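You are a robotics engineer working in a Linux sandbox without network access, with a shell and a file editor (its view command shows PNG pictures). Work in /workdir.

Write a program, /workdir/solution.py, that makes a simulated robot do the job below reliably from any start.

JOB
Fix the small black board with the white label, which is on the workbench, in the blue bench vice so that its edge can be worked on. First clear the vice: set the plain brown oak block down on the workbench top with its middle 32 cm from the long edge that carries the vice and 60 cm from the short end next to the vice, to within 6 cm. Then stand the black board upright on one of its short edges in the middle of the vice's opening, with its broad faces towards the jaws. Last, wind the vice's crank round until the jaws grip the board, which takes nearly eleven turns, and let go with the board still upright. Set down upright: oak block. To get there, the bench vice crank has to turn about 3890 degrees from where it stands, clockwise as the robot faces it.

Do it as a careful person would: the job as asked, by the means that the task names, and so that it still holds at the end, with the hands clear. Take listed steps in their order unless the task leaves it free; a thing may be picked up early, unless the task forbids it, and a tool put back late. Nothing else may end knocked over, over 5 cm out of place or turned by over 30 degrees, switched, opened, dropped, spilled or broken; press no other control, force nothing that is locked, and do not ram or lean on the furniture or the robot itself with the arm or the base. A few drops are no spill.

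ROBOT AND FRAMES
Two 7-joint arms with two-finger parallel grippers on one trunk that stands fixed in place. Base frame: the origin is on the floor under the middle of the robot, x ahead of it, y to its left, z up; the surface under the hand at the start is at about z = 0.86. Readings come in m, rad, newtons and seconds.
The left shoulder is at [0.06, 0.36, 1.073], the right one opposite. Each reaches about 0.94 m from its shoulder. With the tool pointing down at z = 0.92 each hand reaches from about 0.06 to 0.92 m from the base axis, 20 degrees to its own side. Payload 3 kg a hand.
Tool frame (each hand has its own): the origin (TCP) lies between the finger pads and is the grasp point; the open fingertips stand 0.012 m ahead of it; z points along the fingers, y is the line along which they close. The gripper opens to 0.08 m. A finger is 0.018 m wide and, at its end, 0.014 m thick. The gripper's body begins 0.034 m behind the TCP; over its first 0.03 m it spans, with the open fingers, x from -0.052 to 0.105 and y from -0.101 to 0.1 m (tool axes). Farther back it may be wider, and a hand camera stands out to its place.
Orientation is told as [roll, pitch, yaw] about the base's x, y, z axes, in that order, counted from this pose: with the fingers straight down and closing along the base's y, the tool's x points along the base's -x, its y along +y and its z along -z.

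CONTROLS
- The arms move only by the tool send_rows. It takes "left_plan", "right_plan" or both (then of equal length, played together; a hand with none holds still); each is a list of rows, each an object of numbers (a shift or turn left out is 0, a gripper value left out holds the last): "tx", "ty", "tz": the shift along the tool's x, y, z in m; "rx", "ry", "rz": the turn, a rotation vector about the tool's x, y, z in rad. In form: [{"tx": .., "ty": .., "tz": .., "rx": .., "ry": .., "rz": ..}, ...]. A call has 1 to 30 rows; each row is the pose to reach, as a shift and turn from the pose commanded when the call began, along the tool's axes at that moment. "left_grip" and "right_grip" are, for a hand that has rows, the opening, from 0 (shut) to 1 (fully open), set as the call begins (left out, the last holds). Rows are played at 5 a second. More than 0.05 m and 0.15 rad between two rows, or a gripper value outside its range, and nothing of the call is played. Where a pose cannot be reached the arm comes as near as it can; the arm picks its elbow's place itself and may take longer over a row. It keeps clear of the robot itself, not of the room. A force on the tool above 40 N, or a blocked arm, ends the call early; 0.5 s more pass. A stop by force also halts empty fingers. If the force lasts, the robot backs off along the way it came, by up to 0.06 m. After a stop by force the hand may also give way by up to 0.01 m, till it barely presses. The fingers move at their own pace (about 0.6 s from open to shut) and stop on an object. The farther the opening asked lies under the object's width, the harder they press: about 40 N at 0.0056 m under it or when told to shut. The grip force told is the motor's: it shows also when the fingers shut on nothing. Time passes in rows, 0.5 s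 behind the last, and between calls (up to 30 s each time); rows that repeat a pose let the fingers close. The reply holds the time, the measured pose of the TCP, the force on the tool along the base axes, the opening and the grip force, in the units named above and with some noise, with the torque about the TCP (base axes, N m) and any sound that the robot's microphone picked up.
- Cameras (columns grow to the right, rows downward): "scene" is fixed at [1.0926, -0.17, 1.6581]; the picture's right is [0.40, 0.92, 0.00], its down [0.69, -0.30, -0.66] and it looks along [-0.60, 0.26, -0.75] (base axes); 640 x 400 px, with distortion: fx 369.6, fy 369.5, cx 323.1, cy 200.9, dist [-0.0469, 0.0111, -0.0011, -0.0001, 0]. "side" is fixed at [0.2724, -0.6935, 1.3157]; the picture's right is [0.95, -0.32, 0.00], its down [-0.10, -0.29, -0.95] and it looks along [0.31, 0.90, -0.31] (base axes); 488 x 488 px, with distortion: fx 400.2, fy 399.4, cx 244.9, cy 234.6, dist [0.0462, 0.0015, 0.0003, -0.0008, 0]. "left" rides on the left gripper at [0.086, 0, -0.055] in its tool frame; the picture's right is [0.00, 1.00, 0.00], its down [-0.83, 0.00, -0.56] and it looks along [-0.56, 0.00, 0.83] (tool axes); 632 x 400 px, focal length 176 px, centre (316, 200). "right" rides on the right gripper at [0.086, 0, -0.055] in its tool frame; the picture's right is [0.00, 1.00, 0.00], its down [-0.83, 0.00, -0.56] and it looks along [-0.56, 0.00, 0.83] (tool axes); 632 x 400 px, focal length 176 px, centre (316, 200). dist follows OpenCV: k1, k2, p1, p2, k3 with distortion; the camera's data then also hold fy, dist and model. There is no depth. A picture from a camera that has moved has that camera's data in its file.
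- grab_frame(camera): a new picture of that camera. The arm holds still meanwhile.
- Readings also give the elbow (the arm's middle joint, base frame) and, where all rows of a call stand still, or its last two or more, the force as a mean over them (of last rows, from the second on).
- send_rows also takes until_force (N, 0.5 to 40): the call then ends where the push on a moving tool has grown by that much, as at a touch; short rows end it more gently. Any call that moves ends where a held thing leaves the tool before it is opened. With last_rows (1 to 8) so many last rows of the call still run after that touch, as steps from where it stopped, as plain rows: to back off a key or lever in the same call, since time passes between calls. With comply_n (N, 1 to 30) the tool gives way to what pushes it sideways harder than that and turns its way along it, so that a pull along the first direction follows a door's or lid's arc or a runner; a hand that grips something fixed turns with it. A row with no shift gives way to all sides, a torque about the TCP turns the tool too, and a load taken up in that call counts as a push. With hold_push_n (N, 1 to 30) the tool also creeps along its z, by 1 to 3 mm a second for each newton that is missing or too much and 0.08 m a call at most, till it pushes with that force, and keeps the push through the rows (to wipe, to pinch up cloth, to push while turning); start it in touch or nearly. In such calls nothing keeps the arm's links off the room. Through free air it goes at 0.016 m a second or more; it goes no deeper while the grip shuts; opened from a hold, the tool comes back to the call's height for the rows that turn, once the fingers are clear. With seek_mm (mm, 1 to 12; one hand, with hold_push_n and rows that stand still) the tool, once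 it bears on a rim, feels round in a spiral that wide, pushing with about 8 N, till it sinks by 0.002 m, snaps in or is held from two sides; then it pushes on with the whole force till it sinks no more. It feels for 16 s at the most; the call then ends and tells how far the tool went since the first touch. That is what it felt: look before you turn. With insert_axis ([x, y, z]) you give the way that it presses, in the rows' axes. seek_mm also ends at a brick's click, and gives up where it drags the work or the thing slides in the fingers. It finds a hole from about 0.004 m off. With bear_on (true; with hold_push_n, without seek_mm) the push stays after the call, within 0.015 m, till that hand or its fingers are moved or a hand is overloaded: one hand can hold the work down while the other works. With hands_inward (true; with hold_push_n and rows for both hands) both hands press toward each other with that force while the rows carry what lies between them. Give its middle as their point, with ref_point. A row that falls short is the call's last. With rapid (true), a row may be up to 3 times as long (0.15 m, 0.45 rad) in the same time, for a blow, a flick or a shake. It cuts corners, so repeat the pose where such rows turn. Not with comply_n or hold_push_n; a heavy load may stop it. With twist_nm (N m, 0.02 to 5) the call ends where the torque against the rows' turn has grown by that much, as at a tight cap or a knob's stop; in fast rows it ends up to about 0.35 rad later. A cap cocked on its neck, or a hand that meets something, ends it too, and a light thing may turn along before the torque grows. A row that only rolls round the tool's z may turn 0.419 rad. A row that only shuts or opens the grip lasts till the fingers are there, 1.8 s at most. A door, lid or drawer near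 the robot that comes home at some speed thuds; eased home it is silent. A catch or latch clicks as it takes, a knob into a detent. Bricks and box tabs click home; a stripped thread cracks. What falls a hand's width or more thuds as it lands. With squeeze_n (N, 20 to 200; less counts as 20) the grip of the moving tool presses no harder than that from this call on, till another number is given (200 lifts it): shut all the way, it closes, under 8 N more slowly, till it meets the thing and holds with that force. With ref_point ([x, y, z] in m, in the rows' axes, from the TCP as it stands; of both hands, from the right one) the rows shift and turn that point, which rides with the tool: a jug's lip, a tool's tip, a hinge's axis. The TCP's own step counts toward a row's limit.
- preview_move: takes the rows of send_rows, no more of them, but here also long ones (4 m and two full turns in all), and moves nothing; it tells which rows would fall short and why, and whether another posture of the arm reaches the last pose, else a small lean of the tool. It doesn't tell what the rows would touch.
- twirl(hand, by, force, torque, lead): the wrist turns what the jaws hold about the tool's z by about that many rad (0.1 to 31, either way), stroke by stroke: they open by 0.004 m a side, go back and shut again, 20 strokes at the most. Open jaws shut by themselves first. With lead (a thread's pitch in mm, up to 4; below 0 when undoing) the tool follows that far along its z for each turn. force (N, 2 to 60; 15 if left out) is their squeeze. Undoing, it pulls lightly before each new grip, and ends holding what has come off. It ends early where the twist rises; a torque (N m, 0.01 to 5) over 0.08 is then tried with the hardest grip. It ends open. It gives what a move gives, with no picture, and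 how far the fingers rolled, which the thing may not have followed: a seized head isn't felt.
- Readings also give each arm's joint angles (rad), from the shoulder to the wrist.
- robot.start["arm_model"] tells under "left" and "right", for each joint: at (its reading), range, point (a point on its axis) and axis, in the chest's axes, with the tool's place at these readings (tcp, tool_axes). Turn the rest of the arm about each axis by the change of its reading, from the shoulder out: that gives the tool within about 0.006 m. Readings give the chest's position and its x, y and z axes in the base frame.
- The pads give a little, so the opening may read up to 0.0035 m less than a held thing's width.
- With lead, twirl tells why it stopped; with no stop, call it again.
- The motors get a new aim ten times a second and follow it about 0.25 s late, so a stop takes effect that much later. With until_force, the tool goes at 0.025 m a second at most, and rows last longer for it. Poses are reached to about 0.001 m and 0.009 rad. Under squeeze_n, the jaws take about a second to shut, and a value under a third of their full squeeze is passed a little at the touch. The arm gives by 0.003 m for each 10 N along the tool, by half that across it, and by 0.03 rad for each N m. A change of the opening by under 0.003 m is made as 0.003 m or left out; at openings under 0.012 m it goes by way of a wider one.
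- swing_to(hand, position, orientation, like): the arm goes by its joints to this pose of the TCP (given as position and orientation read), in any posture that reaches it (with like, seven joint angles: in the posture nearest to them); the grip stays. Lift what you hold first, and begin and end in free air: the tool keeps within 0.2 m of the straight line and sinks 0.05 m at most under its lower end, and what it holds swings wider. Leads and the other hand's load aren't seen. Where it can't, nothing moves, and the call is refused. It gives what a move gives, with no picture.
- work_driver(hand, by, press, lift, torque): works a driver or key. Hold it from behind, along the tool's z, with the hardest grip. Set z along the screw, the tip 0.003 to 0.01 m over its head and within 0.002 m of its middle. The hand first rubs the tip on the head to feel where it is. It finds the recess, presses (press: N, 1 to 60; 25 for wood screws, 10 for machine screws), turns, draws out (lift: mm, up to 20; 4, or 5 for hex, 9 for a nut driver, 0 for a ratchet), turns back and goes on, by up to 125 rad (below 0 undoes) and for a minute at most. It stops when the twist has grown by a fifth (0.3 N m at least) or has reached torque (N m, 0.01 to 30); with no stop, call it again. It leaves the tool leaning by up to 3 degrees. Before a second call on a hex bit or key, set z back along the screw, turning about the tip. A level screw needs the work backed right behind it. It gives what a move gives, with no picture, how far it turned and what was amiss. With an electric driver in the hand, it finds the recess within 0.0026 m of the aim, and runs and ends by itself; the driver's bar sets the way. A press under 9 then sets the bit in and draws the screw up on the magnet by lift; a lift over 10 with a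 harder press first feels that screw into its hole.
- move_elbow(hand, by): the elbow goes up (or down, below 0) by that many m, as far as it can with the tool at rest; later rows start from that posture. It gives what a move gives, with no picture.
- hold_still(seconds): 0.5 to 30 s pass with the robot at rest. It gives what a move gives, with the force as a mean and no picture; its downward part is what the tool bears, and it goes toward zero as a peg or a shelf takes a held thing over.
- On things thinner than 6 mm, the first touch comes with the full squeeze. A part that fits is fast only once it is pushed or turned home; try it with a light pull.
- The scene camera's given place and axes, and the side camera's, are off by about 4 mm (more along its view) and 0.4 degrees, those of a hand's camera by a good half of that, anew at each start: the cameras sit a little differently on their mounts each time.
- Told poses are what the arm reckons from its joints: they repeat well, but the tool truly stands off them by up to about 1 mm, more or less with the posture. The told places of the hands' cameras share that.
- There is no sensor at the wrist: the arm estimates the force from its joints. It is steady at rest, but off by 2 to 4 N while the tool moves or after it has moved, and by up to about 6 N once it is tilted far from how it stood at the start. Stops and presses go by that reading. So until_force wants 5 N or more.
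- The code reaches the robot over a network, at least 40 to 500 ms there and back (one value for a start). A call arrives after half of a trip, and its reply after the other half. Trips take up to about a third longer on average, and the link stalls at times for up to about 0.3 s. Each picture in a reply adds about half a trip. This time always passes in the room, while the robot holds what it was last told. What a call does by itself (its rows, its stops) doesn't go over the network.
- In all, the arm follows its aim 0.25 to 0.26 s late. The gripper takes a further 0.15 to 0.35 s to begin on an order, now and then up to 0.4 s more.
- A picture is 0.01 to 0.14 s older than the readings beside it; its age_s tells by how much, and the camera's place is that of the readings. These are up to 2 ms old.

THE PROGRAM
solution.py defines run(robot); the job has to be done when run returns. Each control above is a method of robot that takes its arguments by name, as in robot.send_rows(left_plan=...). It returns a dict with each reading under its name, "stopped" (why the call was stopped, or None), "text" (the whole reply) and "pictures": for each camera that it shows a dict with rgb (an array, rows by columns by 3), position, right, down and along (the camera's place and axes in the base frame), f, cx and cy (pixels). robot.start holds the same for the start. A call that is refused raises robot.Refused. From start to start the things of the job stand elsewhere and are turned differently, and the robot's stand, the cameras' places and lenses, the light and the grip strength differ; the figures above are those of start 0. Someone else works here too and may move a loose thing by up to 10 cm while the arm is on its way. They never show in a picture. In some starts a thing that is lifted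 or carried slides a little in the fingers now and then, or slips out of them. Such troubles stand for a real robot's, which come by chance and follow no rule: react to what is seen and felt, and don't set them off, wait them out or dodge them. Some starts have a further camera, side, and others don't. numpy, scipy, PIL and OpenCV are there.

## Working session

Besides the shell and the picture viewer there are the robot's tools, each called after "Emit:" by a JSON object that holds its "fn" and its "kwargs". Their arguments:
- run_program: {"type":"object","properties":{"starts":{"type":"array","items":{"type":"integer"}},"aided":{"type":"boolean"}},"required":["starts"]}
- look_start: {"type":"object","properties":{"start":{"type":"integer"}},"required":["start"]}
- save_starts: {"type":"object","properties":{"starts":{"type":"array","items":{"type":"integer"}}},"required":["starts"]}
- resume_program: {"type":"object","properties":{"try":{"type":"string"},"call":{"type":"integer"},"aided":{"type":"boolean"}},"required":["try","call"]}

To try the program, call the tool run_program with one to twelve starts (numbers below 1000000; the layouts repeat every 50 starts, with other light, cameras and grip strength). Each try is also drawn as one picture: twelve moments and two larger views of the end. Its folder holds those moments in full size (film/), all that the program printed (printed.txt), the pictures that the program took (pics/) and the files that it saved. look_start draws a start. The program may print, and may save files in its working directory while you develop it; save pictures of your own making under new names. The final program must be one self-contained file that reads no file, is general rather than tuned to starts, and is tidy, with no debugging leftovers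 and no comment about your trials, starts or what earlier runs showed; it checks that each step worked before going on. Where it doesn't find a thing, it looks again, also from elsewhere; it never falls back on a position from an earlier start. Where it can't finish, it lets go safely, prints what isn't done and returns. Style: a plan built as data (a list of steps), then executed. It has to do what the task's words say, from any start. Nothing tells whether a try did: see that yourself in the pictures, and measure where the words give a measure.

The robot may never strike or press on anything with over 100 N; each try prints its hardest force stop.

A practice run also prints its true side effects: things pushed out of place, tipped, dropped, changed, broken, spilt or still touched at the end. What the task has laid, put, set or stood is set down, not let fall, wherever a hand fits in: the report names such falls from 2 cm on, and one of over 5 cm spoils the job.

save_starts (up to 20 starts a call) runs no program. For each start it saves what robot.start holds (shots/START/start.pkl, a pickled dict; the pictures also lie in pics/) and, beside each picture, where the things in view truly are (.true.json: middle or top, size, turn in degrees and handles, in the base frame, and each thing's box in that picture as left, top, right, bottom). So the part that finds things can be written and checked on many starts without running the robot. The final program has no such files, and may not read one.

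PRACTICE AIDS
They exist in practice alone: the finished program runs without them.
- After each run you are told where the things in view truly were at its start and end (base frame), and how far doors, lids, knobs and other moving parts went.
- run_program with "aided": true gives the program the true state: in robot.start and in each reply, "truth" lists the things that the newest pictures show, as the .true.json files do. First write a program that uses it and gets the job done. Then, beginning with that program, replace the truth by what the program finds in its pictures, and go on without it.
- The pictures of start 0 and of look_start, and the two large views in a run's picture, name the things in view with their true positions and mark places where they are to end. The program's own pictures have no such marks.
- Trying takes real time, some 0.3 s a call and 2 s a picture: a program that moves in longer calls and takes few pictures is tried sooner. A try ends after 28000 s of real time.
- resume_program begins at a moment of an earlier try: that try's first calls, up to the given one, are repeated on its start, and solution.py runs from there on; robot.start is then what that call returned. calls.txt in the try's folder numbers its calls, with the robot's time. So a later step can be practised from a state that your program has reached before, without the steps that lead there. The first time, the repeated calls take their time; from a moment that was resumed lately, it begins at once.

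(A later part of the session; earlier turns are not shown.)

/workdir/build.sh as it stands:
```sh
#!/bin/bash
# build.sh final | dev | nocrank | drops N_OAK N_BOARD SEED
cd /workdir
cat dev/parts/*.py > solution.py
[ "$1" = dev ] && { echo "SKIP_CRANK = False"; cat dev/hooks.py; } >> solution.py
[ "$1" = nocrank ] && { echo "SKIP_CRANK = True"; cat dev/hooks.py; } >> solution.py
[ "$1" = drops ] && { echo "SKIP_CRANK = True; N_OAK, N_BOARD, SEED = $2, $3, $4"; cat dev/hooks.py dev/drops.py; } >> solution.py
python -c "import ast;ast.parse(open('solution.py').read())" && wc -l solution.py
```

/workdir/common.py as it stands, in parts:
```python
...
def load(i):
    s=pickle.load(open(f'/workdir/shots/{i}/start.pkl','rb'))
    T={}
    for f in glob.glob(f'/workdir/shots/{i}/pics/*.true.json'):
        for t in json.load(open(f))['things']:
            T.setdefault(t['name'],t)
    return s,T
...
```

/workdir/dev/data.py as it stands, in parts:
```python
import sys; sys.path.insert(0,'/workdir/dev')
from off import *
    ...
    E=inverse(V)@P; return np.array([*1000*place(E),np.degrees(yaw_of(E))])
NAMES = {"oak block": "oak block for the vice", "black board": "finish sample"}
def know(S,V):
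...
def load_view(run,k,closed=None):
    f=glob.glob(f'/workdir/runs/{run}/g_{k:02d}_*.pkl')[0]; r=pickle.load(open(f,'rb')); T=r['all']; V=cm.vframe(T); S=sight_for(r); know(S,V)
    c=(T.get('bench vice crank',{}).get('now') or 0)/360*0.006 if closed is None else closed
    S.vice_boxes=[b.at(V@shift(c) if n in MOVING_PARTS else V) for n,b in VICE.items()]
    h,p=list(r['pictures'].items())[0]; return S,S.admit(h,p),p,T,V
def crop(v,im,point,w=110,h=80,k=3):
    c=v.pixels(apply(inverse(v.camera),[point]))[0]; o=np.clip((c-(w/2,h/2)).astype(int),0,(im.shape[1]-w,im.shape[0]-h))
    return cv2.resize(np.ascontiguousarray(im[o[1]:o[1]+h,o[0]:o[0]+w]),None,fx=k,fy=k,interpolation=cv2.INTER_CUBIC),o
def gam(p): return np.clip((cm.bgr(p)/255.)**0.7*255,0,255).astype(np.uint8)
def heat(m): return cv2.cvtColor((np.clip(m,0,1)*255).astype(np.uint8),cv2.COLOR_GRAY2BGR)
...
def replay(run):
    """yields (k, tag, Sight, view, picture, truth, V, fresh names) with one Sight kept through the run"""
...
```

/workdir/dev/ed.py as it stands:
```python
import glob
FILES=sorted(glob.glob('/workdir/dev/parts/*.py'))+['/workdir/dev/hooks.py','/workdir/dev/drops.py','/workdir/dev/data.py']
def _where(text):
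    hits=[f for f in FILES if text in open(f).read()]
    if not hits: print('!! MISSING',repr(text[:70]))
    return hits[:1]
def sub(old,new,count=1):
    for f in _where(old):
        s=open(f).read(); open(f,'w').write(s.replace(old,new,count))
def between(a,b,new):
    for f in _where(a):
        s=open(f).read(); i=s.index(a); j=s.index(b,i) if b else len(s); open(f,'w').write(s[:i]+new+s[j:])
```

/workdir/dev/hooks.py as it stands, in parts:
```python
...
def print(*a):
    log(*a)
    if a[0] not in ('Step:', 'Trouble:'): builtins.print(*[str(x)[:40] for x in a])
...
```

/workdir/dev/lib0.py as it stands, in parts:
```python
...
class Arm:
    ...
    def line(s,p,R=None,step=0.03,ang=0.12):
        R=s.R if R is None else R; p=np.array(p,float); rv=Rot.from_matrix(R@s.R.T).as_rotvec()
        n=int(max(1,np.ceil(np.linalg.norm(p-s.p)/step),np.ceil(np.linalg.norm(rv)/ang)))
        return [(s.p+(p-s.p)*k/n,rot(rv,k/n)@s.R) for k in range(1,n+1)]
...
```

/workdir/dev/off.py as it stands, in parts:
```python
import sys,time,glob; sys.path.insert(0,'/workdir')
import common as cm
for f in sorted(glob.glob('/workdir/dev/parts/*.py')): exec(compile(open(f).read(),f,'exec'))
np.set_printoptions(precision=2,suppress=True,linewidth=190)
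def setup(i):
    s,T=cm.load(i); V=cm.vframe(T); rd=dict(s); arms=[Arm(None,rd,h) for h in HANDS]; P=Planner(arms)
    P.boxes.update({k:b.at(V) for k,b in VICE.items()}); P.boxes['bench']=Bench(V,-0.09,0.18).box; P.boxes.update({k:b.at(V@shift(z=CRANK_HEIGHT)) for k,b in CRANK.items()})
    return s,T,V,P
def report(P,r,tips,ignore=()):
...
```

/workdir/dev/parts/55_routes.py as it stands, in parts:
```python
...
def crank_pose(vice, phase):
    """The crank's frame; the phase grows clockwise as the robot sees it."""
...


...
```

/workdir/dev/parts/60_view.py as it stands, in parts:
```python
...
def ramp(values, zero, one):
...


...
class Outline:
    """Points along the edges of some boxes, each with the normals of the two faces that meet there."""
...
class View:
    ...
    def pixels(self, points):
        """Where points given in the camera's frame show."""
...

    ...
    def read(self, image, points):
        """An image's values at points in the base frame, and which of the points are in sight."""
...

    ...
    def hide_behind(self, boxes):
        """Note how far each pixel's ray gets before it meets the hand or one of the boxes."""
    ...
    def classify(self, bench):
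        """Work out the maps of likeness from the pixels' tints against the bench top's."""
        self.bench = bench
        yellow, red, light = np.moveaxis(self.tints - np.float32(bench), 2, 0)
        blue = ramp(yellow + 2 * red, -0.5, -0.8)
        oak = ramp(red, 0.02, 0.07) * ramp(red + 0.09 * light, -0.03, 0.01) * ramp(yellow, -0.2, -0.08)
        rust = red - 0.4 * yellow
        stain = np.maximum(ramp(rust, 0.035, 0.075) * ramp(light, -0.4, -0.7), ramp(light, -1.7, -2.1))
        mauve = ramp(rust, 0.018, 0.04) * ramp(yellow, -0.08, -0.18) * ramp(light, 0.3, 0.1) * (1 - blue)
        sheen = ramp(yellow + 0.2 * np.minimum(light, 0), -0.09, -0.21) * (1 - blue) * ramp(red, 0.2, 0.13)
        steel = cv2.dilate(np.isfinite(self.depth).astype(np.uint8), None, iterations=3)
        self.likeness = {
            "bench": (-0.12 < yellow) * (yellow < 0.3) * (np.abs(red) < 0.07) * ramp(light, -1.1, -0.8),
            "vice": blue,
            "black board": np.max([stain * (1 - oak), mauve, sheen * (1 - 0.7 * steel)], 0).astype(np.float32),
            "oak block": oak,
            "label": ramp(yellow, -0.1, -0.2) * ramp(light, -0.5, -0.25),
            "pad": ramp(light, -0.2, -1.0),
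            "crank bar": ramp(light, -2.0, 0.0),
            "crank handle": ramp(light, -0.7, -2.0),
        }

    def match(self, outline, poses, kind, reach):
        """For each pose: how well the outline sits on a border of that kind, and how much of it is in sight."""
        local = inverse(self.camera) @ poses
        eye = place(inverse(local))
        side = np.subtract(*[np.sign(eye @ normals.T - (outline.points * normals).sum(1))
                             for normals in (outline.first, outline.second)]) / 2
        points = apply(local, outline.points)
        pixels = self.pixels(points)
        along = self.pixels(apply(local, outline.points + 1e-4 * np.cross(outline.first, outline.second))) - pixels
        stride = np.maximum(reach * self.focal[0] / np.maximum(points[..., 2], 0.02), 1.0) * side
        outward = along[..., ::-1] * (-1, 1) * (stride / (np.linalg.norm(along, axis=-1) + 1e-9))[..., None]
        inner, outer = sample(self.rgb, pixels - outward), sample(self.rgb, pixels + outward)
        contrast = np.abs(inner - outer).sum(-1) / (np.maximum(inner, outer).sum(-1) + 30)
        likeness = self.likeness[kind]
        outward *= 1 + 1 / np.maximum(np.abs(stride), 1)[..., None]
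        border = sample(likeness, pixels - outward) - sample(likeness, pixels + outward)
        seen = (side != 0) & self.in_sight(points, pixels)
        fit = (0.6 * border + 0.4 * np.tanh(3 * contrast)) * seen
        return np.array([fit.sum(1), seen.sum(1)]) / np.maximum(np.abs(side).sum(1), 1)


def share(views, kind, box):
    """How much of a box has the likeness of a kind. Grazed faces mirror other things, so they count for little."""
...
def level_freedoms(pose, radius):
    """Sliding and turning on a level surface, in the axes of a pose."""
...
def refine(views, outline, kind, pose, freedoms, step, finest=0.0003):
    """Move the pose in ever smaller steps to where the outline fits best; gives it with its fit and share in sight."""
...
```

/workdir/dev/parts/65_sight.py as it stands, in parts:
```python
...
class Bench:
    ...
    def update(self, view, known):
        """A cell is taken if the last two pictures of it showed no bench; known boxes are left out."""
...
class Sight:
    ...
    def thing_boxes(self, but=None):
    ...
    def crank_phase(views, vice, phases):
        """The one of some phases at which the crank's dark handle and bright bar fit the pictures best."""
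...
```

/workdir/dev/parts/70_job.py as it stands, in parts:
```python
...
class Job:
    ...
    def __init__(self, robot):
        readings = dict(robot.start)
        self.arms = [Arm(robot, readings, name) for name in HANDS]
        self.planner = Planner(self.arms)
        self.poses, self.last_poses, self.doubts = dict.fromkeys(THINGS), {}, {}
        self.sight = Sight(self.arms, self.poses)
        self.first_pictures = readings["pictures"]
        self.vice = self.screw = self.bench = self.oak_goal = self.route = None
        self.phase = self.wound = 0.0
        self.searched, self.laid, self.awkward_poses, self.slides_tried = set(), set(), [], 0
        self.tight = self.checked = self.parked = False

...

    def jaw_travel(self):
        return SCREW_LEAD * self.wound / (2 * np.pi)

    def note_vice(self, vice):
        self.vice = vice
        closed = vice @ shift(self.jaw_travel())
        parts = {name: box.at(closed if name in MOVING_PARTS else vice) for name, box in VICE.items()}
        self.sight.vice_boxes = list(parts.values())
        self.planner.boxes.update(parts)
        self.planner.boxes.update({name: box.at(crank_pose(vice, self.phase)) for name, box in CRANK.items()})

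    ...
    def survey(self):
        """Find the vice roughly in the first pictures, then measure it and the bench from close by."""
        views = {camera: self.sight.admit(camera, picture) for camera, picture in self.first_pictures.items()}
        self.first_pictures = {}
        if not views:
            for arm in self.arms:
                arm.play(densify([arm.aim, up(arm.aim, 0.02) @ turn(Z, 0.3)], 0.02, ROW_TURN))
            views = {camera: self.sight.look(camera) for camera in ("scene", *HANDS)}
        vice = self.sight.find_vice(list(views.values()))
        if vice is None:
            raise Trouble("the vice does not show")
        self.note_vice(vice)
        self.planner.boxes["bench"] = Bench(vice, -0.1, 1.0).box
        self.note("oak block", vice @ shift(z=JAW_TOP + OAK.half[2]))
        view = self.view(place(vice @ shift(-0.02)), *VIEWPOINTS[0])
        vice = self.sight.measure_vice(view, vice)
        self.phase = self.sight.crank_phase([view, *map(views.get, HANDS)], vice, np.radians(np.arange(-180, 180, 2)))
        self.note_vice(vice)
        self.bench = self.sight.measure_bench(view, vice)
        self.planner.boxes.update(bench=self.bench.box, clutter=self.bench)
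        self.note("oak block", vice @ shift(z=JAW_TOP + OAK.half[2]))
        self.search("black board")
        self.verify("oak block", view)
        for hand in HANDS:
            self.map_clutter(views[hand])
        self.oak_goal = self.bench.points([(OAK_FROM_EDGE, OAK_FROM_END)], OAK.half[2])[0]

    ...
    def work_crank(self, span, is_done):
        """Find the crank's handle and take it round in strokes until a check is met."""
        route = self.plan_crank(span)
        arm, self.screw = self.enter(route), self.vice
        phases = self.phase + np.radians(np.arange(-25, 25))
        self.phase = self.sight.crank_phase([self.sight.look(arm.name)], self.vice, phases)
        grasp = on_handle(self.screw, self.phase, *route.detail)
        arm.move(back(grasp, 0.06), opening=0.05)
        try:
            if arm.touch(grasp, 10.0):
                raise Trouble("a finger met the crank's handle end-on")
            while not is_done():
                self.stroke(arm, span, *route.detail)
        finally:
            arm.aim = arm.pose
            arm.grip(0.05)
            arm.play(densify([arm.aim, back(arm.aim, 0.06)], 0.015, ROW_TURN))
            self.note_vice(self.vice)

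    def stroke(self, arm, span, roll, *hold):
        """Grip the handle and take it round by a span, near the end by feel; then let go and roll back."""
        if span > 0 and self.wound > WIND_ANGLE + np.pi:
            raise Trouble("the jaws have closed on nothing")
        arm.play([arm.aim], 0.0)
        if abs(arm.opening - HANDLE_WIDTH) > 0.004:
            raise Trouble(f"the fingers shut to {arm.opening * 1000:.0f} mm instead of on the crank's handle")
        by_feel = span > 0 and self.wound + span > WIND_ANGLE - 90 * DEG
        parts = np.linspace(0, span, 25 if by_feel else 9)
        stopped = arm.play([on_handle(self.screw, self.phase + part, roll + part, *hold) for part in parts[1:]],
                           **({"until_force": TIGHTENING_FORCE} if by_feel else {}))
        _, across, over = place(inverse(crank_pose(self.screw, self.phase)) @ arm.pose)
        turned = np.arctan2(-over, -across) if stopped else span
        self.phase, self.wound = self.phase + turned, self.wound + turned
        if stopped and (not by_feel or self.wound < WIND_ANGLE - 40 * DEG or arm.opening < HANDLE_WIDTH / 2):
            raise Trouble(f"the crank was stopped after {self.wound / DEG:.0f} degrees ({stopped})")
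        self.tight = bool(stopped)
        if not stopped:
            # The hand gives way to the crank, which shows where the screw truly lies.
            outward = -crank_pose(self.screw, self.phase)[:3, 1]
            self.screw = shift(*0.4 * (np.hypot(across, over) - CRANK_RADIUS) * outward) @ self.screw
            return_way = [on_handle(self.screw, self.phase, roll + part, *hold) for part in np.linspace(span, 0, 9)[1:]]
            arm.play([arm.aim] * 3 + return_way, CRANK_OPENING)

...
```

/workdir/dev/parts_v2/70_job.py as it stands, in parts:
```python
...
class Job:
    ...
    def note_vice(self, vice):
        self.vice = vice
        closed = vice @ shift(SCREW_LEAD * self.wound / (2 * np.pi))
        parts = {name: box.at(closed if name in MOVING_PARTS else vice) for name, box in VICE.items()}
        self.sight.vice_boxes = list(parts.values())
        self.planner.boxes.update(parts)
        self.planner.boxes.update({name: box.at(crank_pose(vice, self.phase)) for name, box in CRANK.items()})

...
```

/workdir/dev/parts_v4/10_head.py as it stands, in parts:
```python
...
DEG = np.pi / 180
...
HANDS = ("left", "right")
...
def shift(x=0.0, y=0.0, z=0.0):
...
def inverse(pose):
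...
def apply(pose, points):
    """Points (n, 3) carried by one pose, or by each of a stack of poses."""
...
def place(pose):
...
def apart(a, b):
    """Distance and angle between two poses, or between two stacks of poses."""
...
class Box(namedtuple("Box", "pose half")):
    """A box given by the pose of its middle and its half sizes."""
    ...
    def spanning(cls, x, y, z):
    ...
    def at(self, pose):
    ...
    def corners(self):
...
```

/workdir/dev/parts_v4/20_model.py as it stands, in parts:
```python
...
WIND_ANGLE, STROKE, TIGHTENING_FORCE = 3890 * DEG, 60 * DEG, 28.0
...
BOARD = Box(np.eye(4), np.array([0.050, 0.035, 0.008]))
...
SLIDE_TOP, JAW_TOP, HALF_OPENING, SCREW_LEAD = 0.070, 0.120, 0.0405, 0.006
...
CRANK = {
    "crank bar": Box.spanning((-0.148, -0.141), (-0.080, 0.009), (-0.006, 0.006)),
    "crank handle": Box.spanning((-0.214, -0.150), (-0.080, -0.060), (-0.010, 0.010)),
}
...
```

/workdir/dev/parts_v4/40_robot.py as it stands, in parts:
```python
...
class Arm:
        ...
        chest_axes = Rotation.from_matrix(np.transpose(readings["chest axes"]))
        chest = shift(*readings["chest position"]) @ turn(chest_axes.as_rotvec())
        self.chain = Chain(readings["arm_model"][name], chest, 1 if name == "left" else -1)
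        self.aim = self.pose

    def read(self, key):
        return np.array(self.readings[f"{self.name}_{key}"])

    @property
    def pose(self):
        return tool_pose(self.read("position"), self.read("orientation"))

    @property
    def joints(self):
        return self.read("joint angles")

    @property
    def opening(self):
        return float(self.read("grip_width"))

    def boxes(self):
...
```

View /workdir/runs/016_start38/film.png

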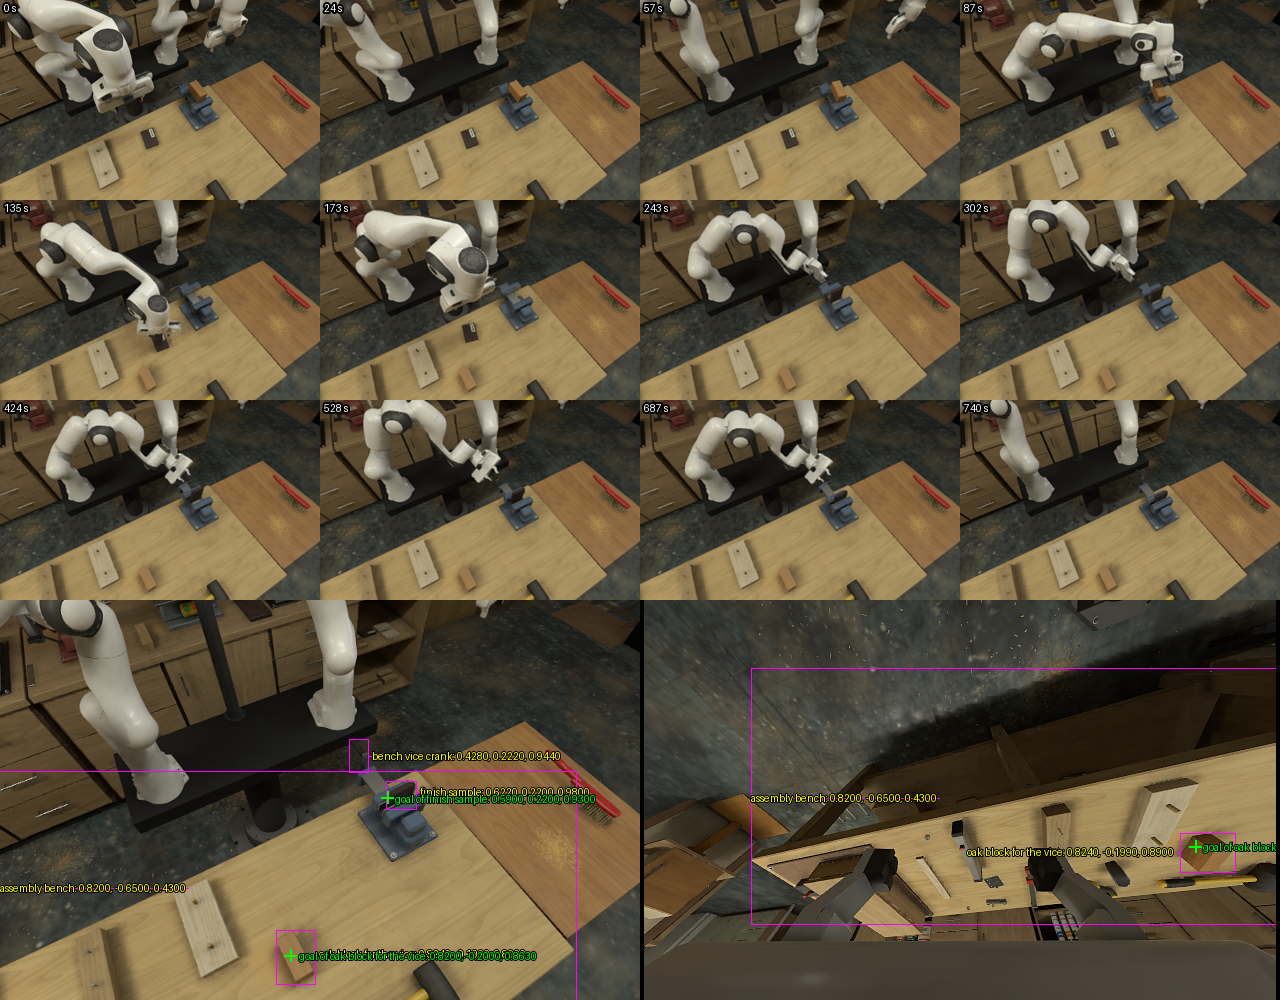

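```bash
cd /workdir; for s in 67 73; do echo == $s; grep -n 'phase\|crank\|Trouble\|stroke [0-9] \|stroke 60\|stroke 120' runs/016_start$s/log.txt | sed 's/np.float64//g; s/array//g' | cut -c1-170; done; grep -h ' phase -\?[0-9]* [0-9.-]*$' runs/01[3-6]*/log.txt | awk '{printf "%s/%s ", $3,$4}'
```

```text
== 67
2:   0    vice [ 0.71  -0.116  0.86 ] (([-5.8, -0.2,  0. ]), (1.66)) phase 0 wound 0 0.0
4:  10    phase -8 0.0
5:  10    vice [ 0.714 -0.118  0.86 ] (([-0.9,  1.3,  0. ]), (-0.28)) phase -8 wound 0 0.0
26: 104 Step: wind the crank until the jaws grip the board
27: 104    route work_crank/wind right score -0.01 [1.05, 1.57, 3.14]
28: 113    phase -19 0.0
29: 120    vice [ 0.714 -0.118  0.86 ] (([-0.9,  1.3,  0. ]), (-0.28)) phase -19 wound 0 0.5
30: 120 Trouble: a finger met the crank's handle end-on
38: 133 Step: wind the crank until the jaws grip the board
39: 133    route work_crank/wind right score -0.02 [1.05, 1.57, 3.14]
40: 145    phase -24 0.5
41: 152    vice [ 0.714 -0.118  0.86 ] (([-0.9,  1.3,  0. ]), (-0.28)) phase -24 wound 0 1.3
42: 152 Trouble: a finger met the crank's handle end-on
50: 164 Step: wind the crank until the jaws grip the board
51: 164    route work_crank/wind right score -0.02 [-2.36, 1.57, 0]
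52: 177    phase -3 1.3
53: 187    stroke 0 59.3 [-7.  -5.6 -5.7] [-0.8 -1.3 -1.9] 0.0199
54: 194    stroke 60 118.2 [-6.7 -2.6  2.2] [-0.9 -0.7  1.5] 0.0199
55: 200    stroke 120 175.6 [ -0.7  -1.  -10.4] [ 0.  -0.1 -1.1] 0.0199
63: 634    vice [ 0.714 -0.118  0.86 ] (([-0.9,  1.3,  0. ]), (-0.28)) phase 3869 wound 3872 3866.8
== 73
2:   0    vice [ 0.783 -0.051  0.86 ] (([-0.3, -2.9,  0. ]), (0.0)) phase 0 wound 0 0.0
4:   8    phase -4 0.0
5:   8    vice [ 0.785 -0.049  0.86 ] (([0.3, 0.1, 0. ]), (0.0)) phase -4 wound 0 0.0
23:  87 Step: wind the crank until the jaws grip the board
24:  87    route work_crank/wind right score -0.03 [0.79, 1.31, 3.14]
25:  94    phase -21 0.0
26: 105    vice [ 0.785 -0.049  0.86 ] (([0.3, 0.1, 0. ]), (0.0)) phase -21 wound 0 8.1
27: 105 Trouble: the fingers shut to 0 mm instead of on the crank's handle
35: 139 Step: wind the crank until the jaws grip the board
36: 139    route work_crank/wind left score -0.03 [-1.57, 0.79, 0]
37: 147    phase -6 8.1
38: 158    stroke 0 54.4 [ 1.1  3.3 -1.6] [-0.7  0.4 -0.7] 0.0197
39: 166    stroke 60 113.7 [-0.4  1.2 -2.6] [-1.1 -0.2 -0.4] 0.0197
40: 172    stroke 120 173.1 [ 2.4  1.3 -2.9] [-0.3  0.1 -0.5] 0.0197
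48: 599    vice [ 0.785 -0.049  0.86 ] (([0.3, 0.1, 0. ]), (0.0)) phase 3868 wound 3874 3866.5
-8/0.0 -4/0.0 -6/0.0 -3/0.0 -6/0.0 -5/0.0 -6/0.0 -8/0.0 -6/0.0 -8/0.0 -4/0.0 -4/0.0 -6/0.0 -6/0.0 -6/0.0 -6/0.0 -8/0.0 -6/0.0 -4/0.0 1/0.0 -4/0.0 -6/0.0 -6/0.0 -2/0.0 -6/0.0 -4/0.0 -8/0.0 -2/0.0 -4/0.0 -5/0.0 -8/0.0 -19/0.0 -24/0.5 -3/1.3 -4/0.0 -21/0.0 -6/8.1 
```

```bash
cd /workdir; ls runs/016_start67/g_* runs/016_start73/g_* | grep crank; cat > /tmp/c.py <<'EOF'
import sys; sys.path.insert(0,'/workdir/dev')
from data import *
tiles=[]
def draw(v,im,o,k,pose,col):
    for b in CRANK.values():
        c=(v.pixels(apply(inverse(v.camera),b.at(pose).corners()))-o)*k
        for i in range(8):
            for m in (1,2,4):
                if i&m: cv2.line(im,tuple(c[i].round().astype(int)),tuple(c[i^m].round().astype(int)),col,1)
for f in sorted(glob.glob('runs/016_start67/g_*crank*')+glob.glob('runs/016_start73/g_*crank*')+glob.glob('runs/016_start3[79]/g_*crank*')+glob.glob('runs/016_start57/g_*crank*')):
    run=f.split('/')[1]; k=int(f.split('/')[-1].split('_')[1]); S,v,p,T,V=load_view(run,k); ph=np.radians(T['bench vice crank']['now'])
    P=crank_pose(V,ph); im,o=crop(v,gam(p),place(P@shift(-0.17,-0.04)),160,120,2); im=im.copy(); draw(v,im,o,2,P,(0,255,0))
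    cv2.putText(im,run[-2:]+' g%d'%k,(4,14),0,0.5,(0,255,255)); tiles.append(im)
cv2.imwrite('v/a.png',np.vstack([np.hstack(tiles[:4]),np.hstack(tiles[4:8])]))
EOF
python /tmp/c.py
```

```text
runs/016_start67/g_11_right_work_crank.pkl
runs/016_start67/g_15_right_work_crank.pkl
runs/016_start67/g_19_right_work_crank.pkl
runs/016_start73/g_10_right_work_crank.pkl
runs/016_start73/g_14_left_work_crank.pkl
```

View /workdir/v/a.png

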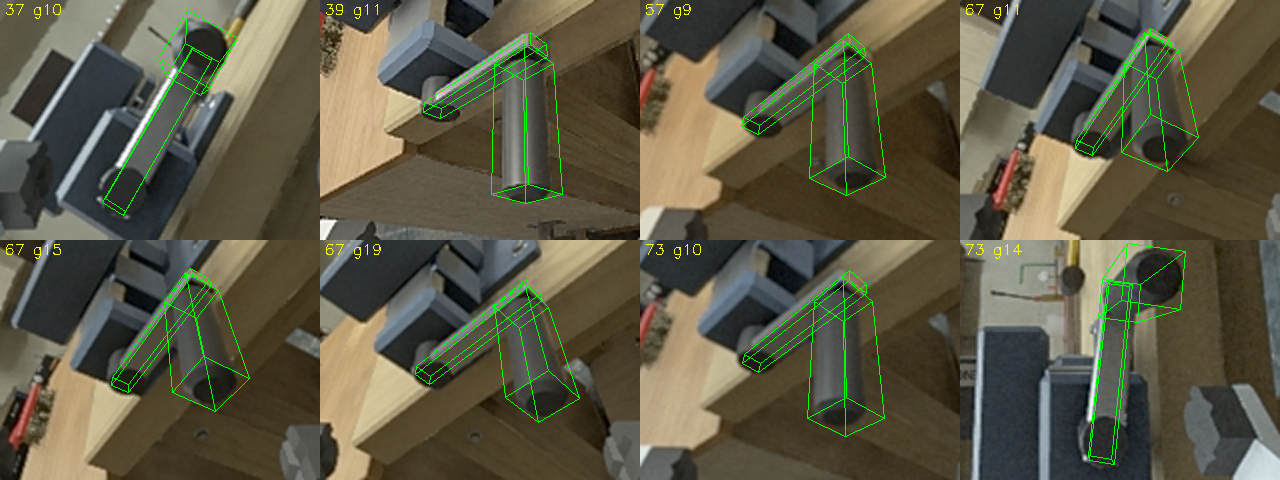

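```bash
cd /workdir; cat > dev/t_phase_data.py <<'EOF'
import sys; sys.path.insert(0,'/workdir/dev')
from data import *
out=[]
for d in sorted(glob.glob('runs/01[0-6]_*')+glob.glob('runs/009*')):
    run=d.split('/')[1]; fs=sorted(glob.glob(d+'/g_*.pkl'))
    if not fs: continue
    r0=pickle.load(open(fs[0],'rb'))
    if 'vice throat' not in r0['all']: continue
    for f in fs:
        k=int(f.split('/')[-1].split('_')[1]); tag=f.split('/')[-1].split('_',2)[2][:-4]
        if k==2 or 'crank' in tag or 'wind' in tag: out.append((run,k,tag))
pickle.dump(out,open('v/phase_set.pkl','wb')); print(len(out),sum(o[1]!=2 for o in out),{o[2] for o in out})
EOF
python dev/t_phase_data.py; cat > /tmp/c2.py <<'EOF'
import sys; sys.path.insert(0,'/workdir/dev')
from data import *
L=pickle.load(open('v/phase_set.pkl','rb')); tiles=[]
for run,k,tag in [o for o in L if o[1]==2][::7][:4]+[o for o in L if o[1]!=2][::3][:8]:
    S,v,p,T,V=load_view(run,k); P=crank_pose(V,np.radians(T['bench vice crank']['now'])); c=place(P@shift(-0.17,-0.04))
    w,h,z=(80,60,2.5) if k==2 else (160,120,1.25)
    y=v.tints-np.float32(v.bench)
    tiles.append(np.hstack([crop(v,im,c,w,h,z)[0] for im in (gam(p),heat(ramp(y[...,0],0.1,-0.7)))]))
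    hp=apply(P,[(x,-0.07,0) for x in (-0.17,-0.19,-0.2)]); bp=apply(P,[(-0.145,yy,0) for yy in (-0.02,-0.035,-0.05)])
    print(run,k,'handle',v.read(y,hp)[0].mean(0).round(2),'bar',v.read(y,bp)[0].mean(0).round(2))
cv2.imwrite('v/a.png',np.vstack([np.hstack(tiles[i:i+3]) for i in range(0,12,3)]))
EOF
python /tmp/c2.py
```

```text
60 17 {'right_view', 'right_work_crank', 'left_work_crank', 'left_view', 'right_wind'}
009_start0 2 handle [-0.31 -0.12 -1.27] bar [-0.3  -0.12 -0.61]
010_start5 2 handle [-0.35 -0.12 -1.23] bar [-0.32 -0.11 -0.68]
011_start23 2 handle [-0.34 -0.12 -1.05] bar [-0.16 -0.03 -1.17]
013_start25 2 handle [-0.34 -0.11 -1.27] bar [-0.33 -0.12 -0.57]
010_start13 11 handle [-0.17 -0.06 -2.03] bar [-0.3  -0.12 -0.83]
013_start24 10 handle [-0.22 -0.08 -1.82] bar [-0.29 -0.11 -0.74]
016_start37 10 handle [-0.17 -0.04 -1.93] bar [-0.27 -0.1  -0.88]
016_start57 9 handle [-0.35 -0.12 -1.08] bar [-0.31 -0.11 -1.06]
016_start67 11 handle [-0.3  -0.1  -1.33] bar [-0.08 -0.02 -1.28]
016_start73 10 handle [-0.31 -0.11 -1.16] bar [-0.14 -0.04 -1.23]Traceback (most recent call last):
  File "/tmp/c2.py", line 11, in <module>
    cv2.imwrite('v/a.png',np.vstack([np.hstack(tiles[i:i+3]) for i in range(0,12,3)]))
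                          ~~~~~~~~~^^^^^^^^^^^^^^^^^^^^^^^^^^^^^^^^^^^^^^^^^^^^^^^^^^
    return _nx.concatenate(arrs, 0, dtype=dtype, casting=casting)
           ~~~~~~~~~~~~~~~^^^^^^^^^^^^^^^^^^^^^^^^^^^^^^^^^^^^^^^
ValueError: all the input array dimensions except for the concatenation axis must match exactly, but along dimension 1, the array at index 0 has size 1200 and the array at index 3 has size 400
```

View /workdir/v/a.png

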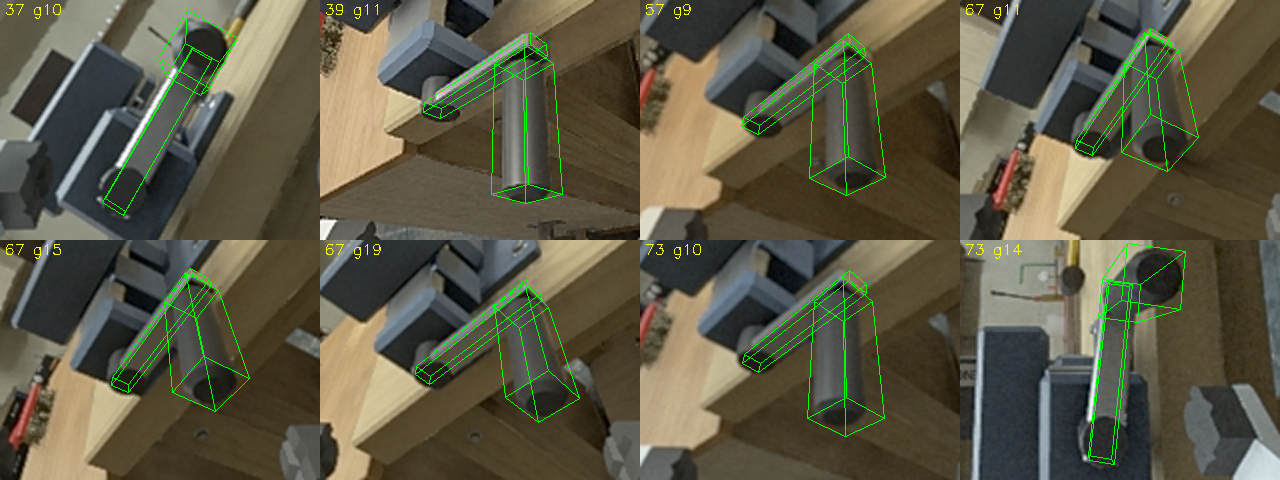

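```bash
cd /workdir; sed -i 's/\[::3\]\[:8\]/[::2][:8]/' /tmp/c2.py; python /tmp/c2.py | tail -8
```

```text
010_start13 11 handle [-0.17 -0.06 -2.03] bar [-0.3  -0.12 -0.83]
010_start5 12 handle [-0.37 -0.14 -0.68] bar [-0.31 -0.13 -1.23]
013_start25 9 handle [-0.31 -0.12 -1.15] bar [-0.32 -0.12 -1.1 ]
016_start37 10 handle [-0.17 -0.04 -1.93] bar [-0.27 -0.1  -0.88]
016_start39 11 handle [-0.34 -0.12 -0.94] bar [-0.3  -0.12 -1.29]
016_start59 11 handle [-0.22 -0.03 -1.79] bar [-0.29 -0.1  -0.79]
016_start67 11 handle [-0.3  -0.1  -1.33] bar [-0.08 -0.02 -1.28]
016_start67 19 handle [-0.34 -0.12 -1.2 ] bar [-0.1  -0.03 -1.18]
```

View /workdir/v/a.png

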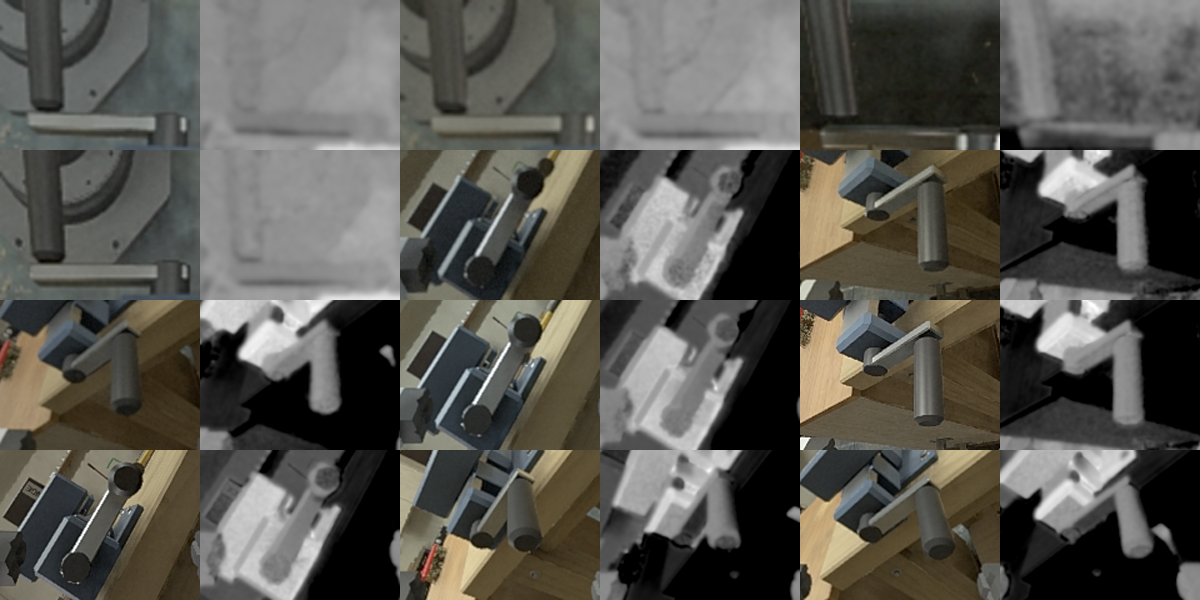

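```bash
cd /workdir; cat > /tmp/c3.py <<'EOF'
import sys; sys.path.insert(0,'/workdir/dev')
from data import *
L=pickle.load(open('v/phase_set.pkl','rb')); D=[]
for run,k,tag in L:
    S,v,p,T,V=load_view(run,k); y,r,l=np.moveaxis(v.tints-np.float32(v.bench),2,0)
    grey=ramp(y,-0.02,-0.25)*(1-v.likeness['vice'])
    v.likeness.update(grey=grey,gd=grey*ramp(l,-0.3,-1.1),gb=grey*ramp(l,-2.0,-0.6),none=0*grey)
    D.append((run,k,v,V,np.radians(T['bench vice crank']['now'])))
def hb(h,x0=-0.214,x1=-0.150): return Box.spanning((x0,x1),(-0.07-h,-0.07+h),(-h,h))
BAR=CRANK['crank bar']; BAR2=Box.spanning((-0.148,-0.141),(-0.078,0.0),(-0.007,0.007))
VAR={'now':[(hb(.01),'crank handle'),(BAR,'crank bar')],
'thin':[(hb(.0083),'crank handle'),(BAR,'crank bar')],
'gd+gb':[(hb(.0083),'gd'),(BAR,'gb')],
'grey':[(hb(.0083),'grey'),(BAR,'grey')],
'h only':[(hb(.0083),'gd')],
'h2':[(hb(.0083),'grey'),(hb(.0083),'crank handle')],
'all':[(hb(.0083),'grey'),(BAR,'grey'),(hb(.0083),'crank handle'),(BAR,'crank bar')],
'contrast':[(hb(.0083),'none'),(BAR,'none')],
}
rng=np.random.default_rng(0)
for name,parts in VAR.items():
  for reaches in ((0.002,0.004),):
    E=[[],[]]; M=[]
    for run,k,v,V,ph in D:
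        V=V@shift(*rng.normal(size=2)*0.001); ps=np.radians(np.arange(-30,30) if k!=2 else np.arange(-180,180,2))
        poses=np.array([crank_pose(V,ph+p) for p in ps])
        f=ndimage.uniform_filter1d(sum(v.match(Outline([b],0.004),poses,kind,r)[0] for b,kind in parts for r in reaches),3)
        E[k!=2].append(round(ps[f.argmax()]/DEG))
        if k!=2: M.append((f[abs(ps)<6*DEG].max()-f[abs(ps)>10*DEG].max())/len(parts)/len(reaches))
    print('%-9s'%name,'survey',np.percentile(E[0],[0,10,50,90,100]).round(),'close',E[1],'margin %.2f %.2f'%(min(M),np.median(M)))
EOF
python /tmp/c3.py
```

```text
now       survey [-22. -14. -12.  -4.   0.] close [-1, -5, -19, -3, -5, -6, 2, -2, -3, -2, -2, -30, -19, -4, -2, -22, -13] margin -0.04 0.02
thin      survey [-20. -14.  -4.   0.   6.] close [3, -27, -17, 0, -4, -5, 2, -2, -2, 0, 0, -3, -3, -3, 0, -6, 2] margin -0.01 0.04
gd+gb     survey [-16.  -6.  -2.   2.   4.] close [3, -3, -3, -1, -4, -5, 2, -1, -2, -1, 0, -3, -2, -2, -2, -5, 0] margin 0.07 0.17
grey      survey [-12.  -6.  -2.   2.   4.] close [2, -1, 1, -1, -8, -5, 1, -1, -1, 1, -1, -2, -3, -3, 0, -6, -1] margin 0.01 0.15
h only    survey [-30.  -9.  -2.   0.   6.] close [3, -2, 2, -1, -3, -5, 2, -1, -2, 0, 0, -3, -2, -3, -1, -6, 0] margin 0.09 0.27
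h2        survey [-20. -12.  -2.   4.   8.] close [2, -4, 2, -1, -3, -5, 1, -1, 0, 1, 0, -2, -2, -3, 0, -3, 0] margin 0.07 0.11
all       survey [-14. -12.  -2.   2.   4.] close [2, -3, 3, -1, -4, -5, 1, -1, -1, 0, -1, -3, -3, -2, -2, -5, 0] margin 0.06 0.11
contrast  survey [-22.  -9.  -2.   2.   6.] close [4, 0, 3, 1, -12, -13, 3, -10, 5, -9, 0, -29, -22, -27, -27, -6, 1] margin -0.02 0.00
```

```bash
cd /workdir; cat > /tmp/e.py <<'EOF'
import sys; sys.path.insert(0,'dev')
from ed import *
sub('''            "crank bar": ramp(light, -2.0, 0.0),
            "crank handle": ramp(light, -0.7, -2.0),
''','''            "crank bar": grey * ramp(light, -2.0, -0.6),
            "crank handle": grey * ramp(light, -0.3, -1.1),
''')
sub('''        oak = ramp(red, 0.02, 0.07)''','''        grey = ramp(yellow, -0.02, -0.25) * (1 - blue)
        oak = ramp(red, 0.02, 0.07)''')
sub('(-0.080, -0.060), (-0.010, 0.010)),','(-0.0783, -0.0617), (-0.0083, 0.0083)),')
sub('self.phase = self.wound = 0.0','self.phase = self.first_phase = 0.0')
sub('''    def jaw_travel(self):
        return SCREW_LEAD * self.wound / (2 * np.pi)

''','''    @property
    def wound(self):
        return self.phase - self.first_phase

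''')
sub('closed = vice @ shift(self.jaw_travel())','closed = vice @ shift(SCREW_LEAD * self.wound / (2 * np.pi))')
sub('''        self.phase = self.sight.crank_phase([view, *map(views.get, HANDS)], vice, np.radians(np.arange(-180, 180, 2)))
''','''        phases = np.radians(np.arange(-180, 180, 2))
        self.phase = self.first_phase = self.sight.crank_phase([view, *map(views.get, HANDS)], vice, phases)
''')
sub('''        turned = np.arctan2(-over, -across) if stopped else span
        self.phase, self.wound = self.phase + turned, self.wound + turned
''','''        self.phase += np.arctan2(-over, -across) if stopped else span
''')
sub('self.wound < WIND_ANGLE - 40 * DEG','self.wound < WIND_ANGLE - 50 * DEG')
sub('np.radians(np.arange(-25, 25))','np.radians(np.arange(-30, 31))')
EOF
python /tmp/e.py; ./build.sh dev; cat > /tmp/c4.py <<'EOF'
import sys; sys.path.insert(0,'/workdir/dev')
from data import *
tiles=[]
for run,kk in (('016_start37',8),('016_start73',8),('015_start34',26),('016_start57',7)):
    for k,tag,S,v,p,T,V,fresh in replay(run):
        if k==kk:
            t='black board'; P=S.poses[t]; v.hide_behind(S.vice_boxes+S.thing_boxes(t))
            Q,fit,seen=refine([v],Outline([BOARD],0.005),t,P,level_freedoms(P,0.05),0.005)
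            print(run,k,tag,'fit %.2f seen %.2f share %.2f score %.2f'%(fit,seen,share([v],t,BOARD.at(Q)),S.fit(t,[v],P)[0]),apart(P,Q))
            tiles+=[np.vstack([crop(v,gam(p),place(P),160,130,2)[0],crop(v,heat(v.likeness[t]),place(P),160,130,2)[0]])]; break
cv2.imwrite('v/a.png',np.hstack(tiles))
EOF
python /tmp/c4.py; grep -A2 -B1 CHECKFAIL runs/016_start37/log.txt | cut -c1-150
```

```text
1747 solution.py
016_start37 8 right_carry fit 0.66 seen 0.70 share 0.91 score 0.66 (np.float64(0.00018776731289511816), np.float64(0.28333210000000003))
016_start73 8 right_carry fit 0.70 seen 0.72 share 0.84 score 0.70 (np.float64(0.0004980158199735793), np.float64(0.2660849))
015_start34 26 right_carry fit 0.70 seen 0.72 share 1.00 score 0.70 (np.float64(0.0035338354176351304), np.float64(0.04967889999999999))
  87    set down -0.1 mm above
  92    CHECKFAIL g8 bla [  0.5  -0.8 120. ] up [-1. -0.  0.] fit 0.65 | truth [  0.7  -0.7 120. ] tilt 90 err 0.2 
  92    route view/<genexpr> right score 0.22 [0.0, 0.0]
  97    check g9 bla [  1.1  -1.5 120. ] up [-1. -0.  0.] fit 0.62 | truth [  0.7  -0.7 120. ] tilt 90 err 0.9 Traceback (most recent call last):
  File "/tmp/c4.py", line 8, in <module>
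    Q,fit,seen=refine([v],Outline([BOARD],0.005),t,P,level_freedoms(P,0.05),0.005)
                                                     ~~~~~~~~~~~~~~^^^^^^^^
  File "/workdir/dev/parts/60_view.py", line 162, in level_freedoms
    x, y, z = pose[:3, :3]
              ~~~~^^^^^^^^
TypeError: 'NoneType' object is not subscriptable
```

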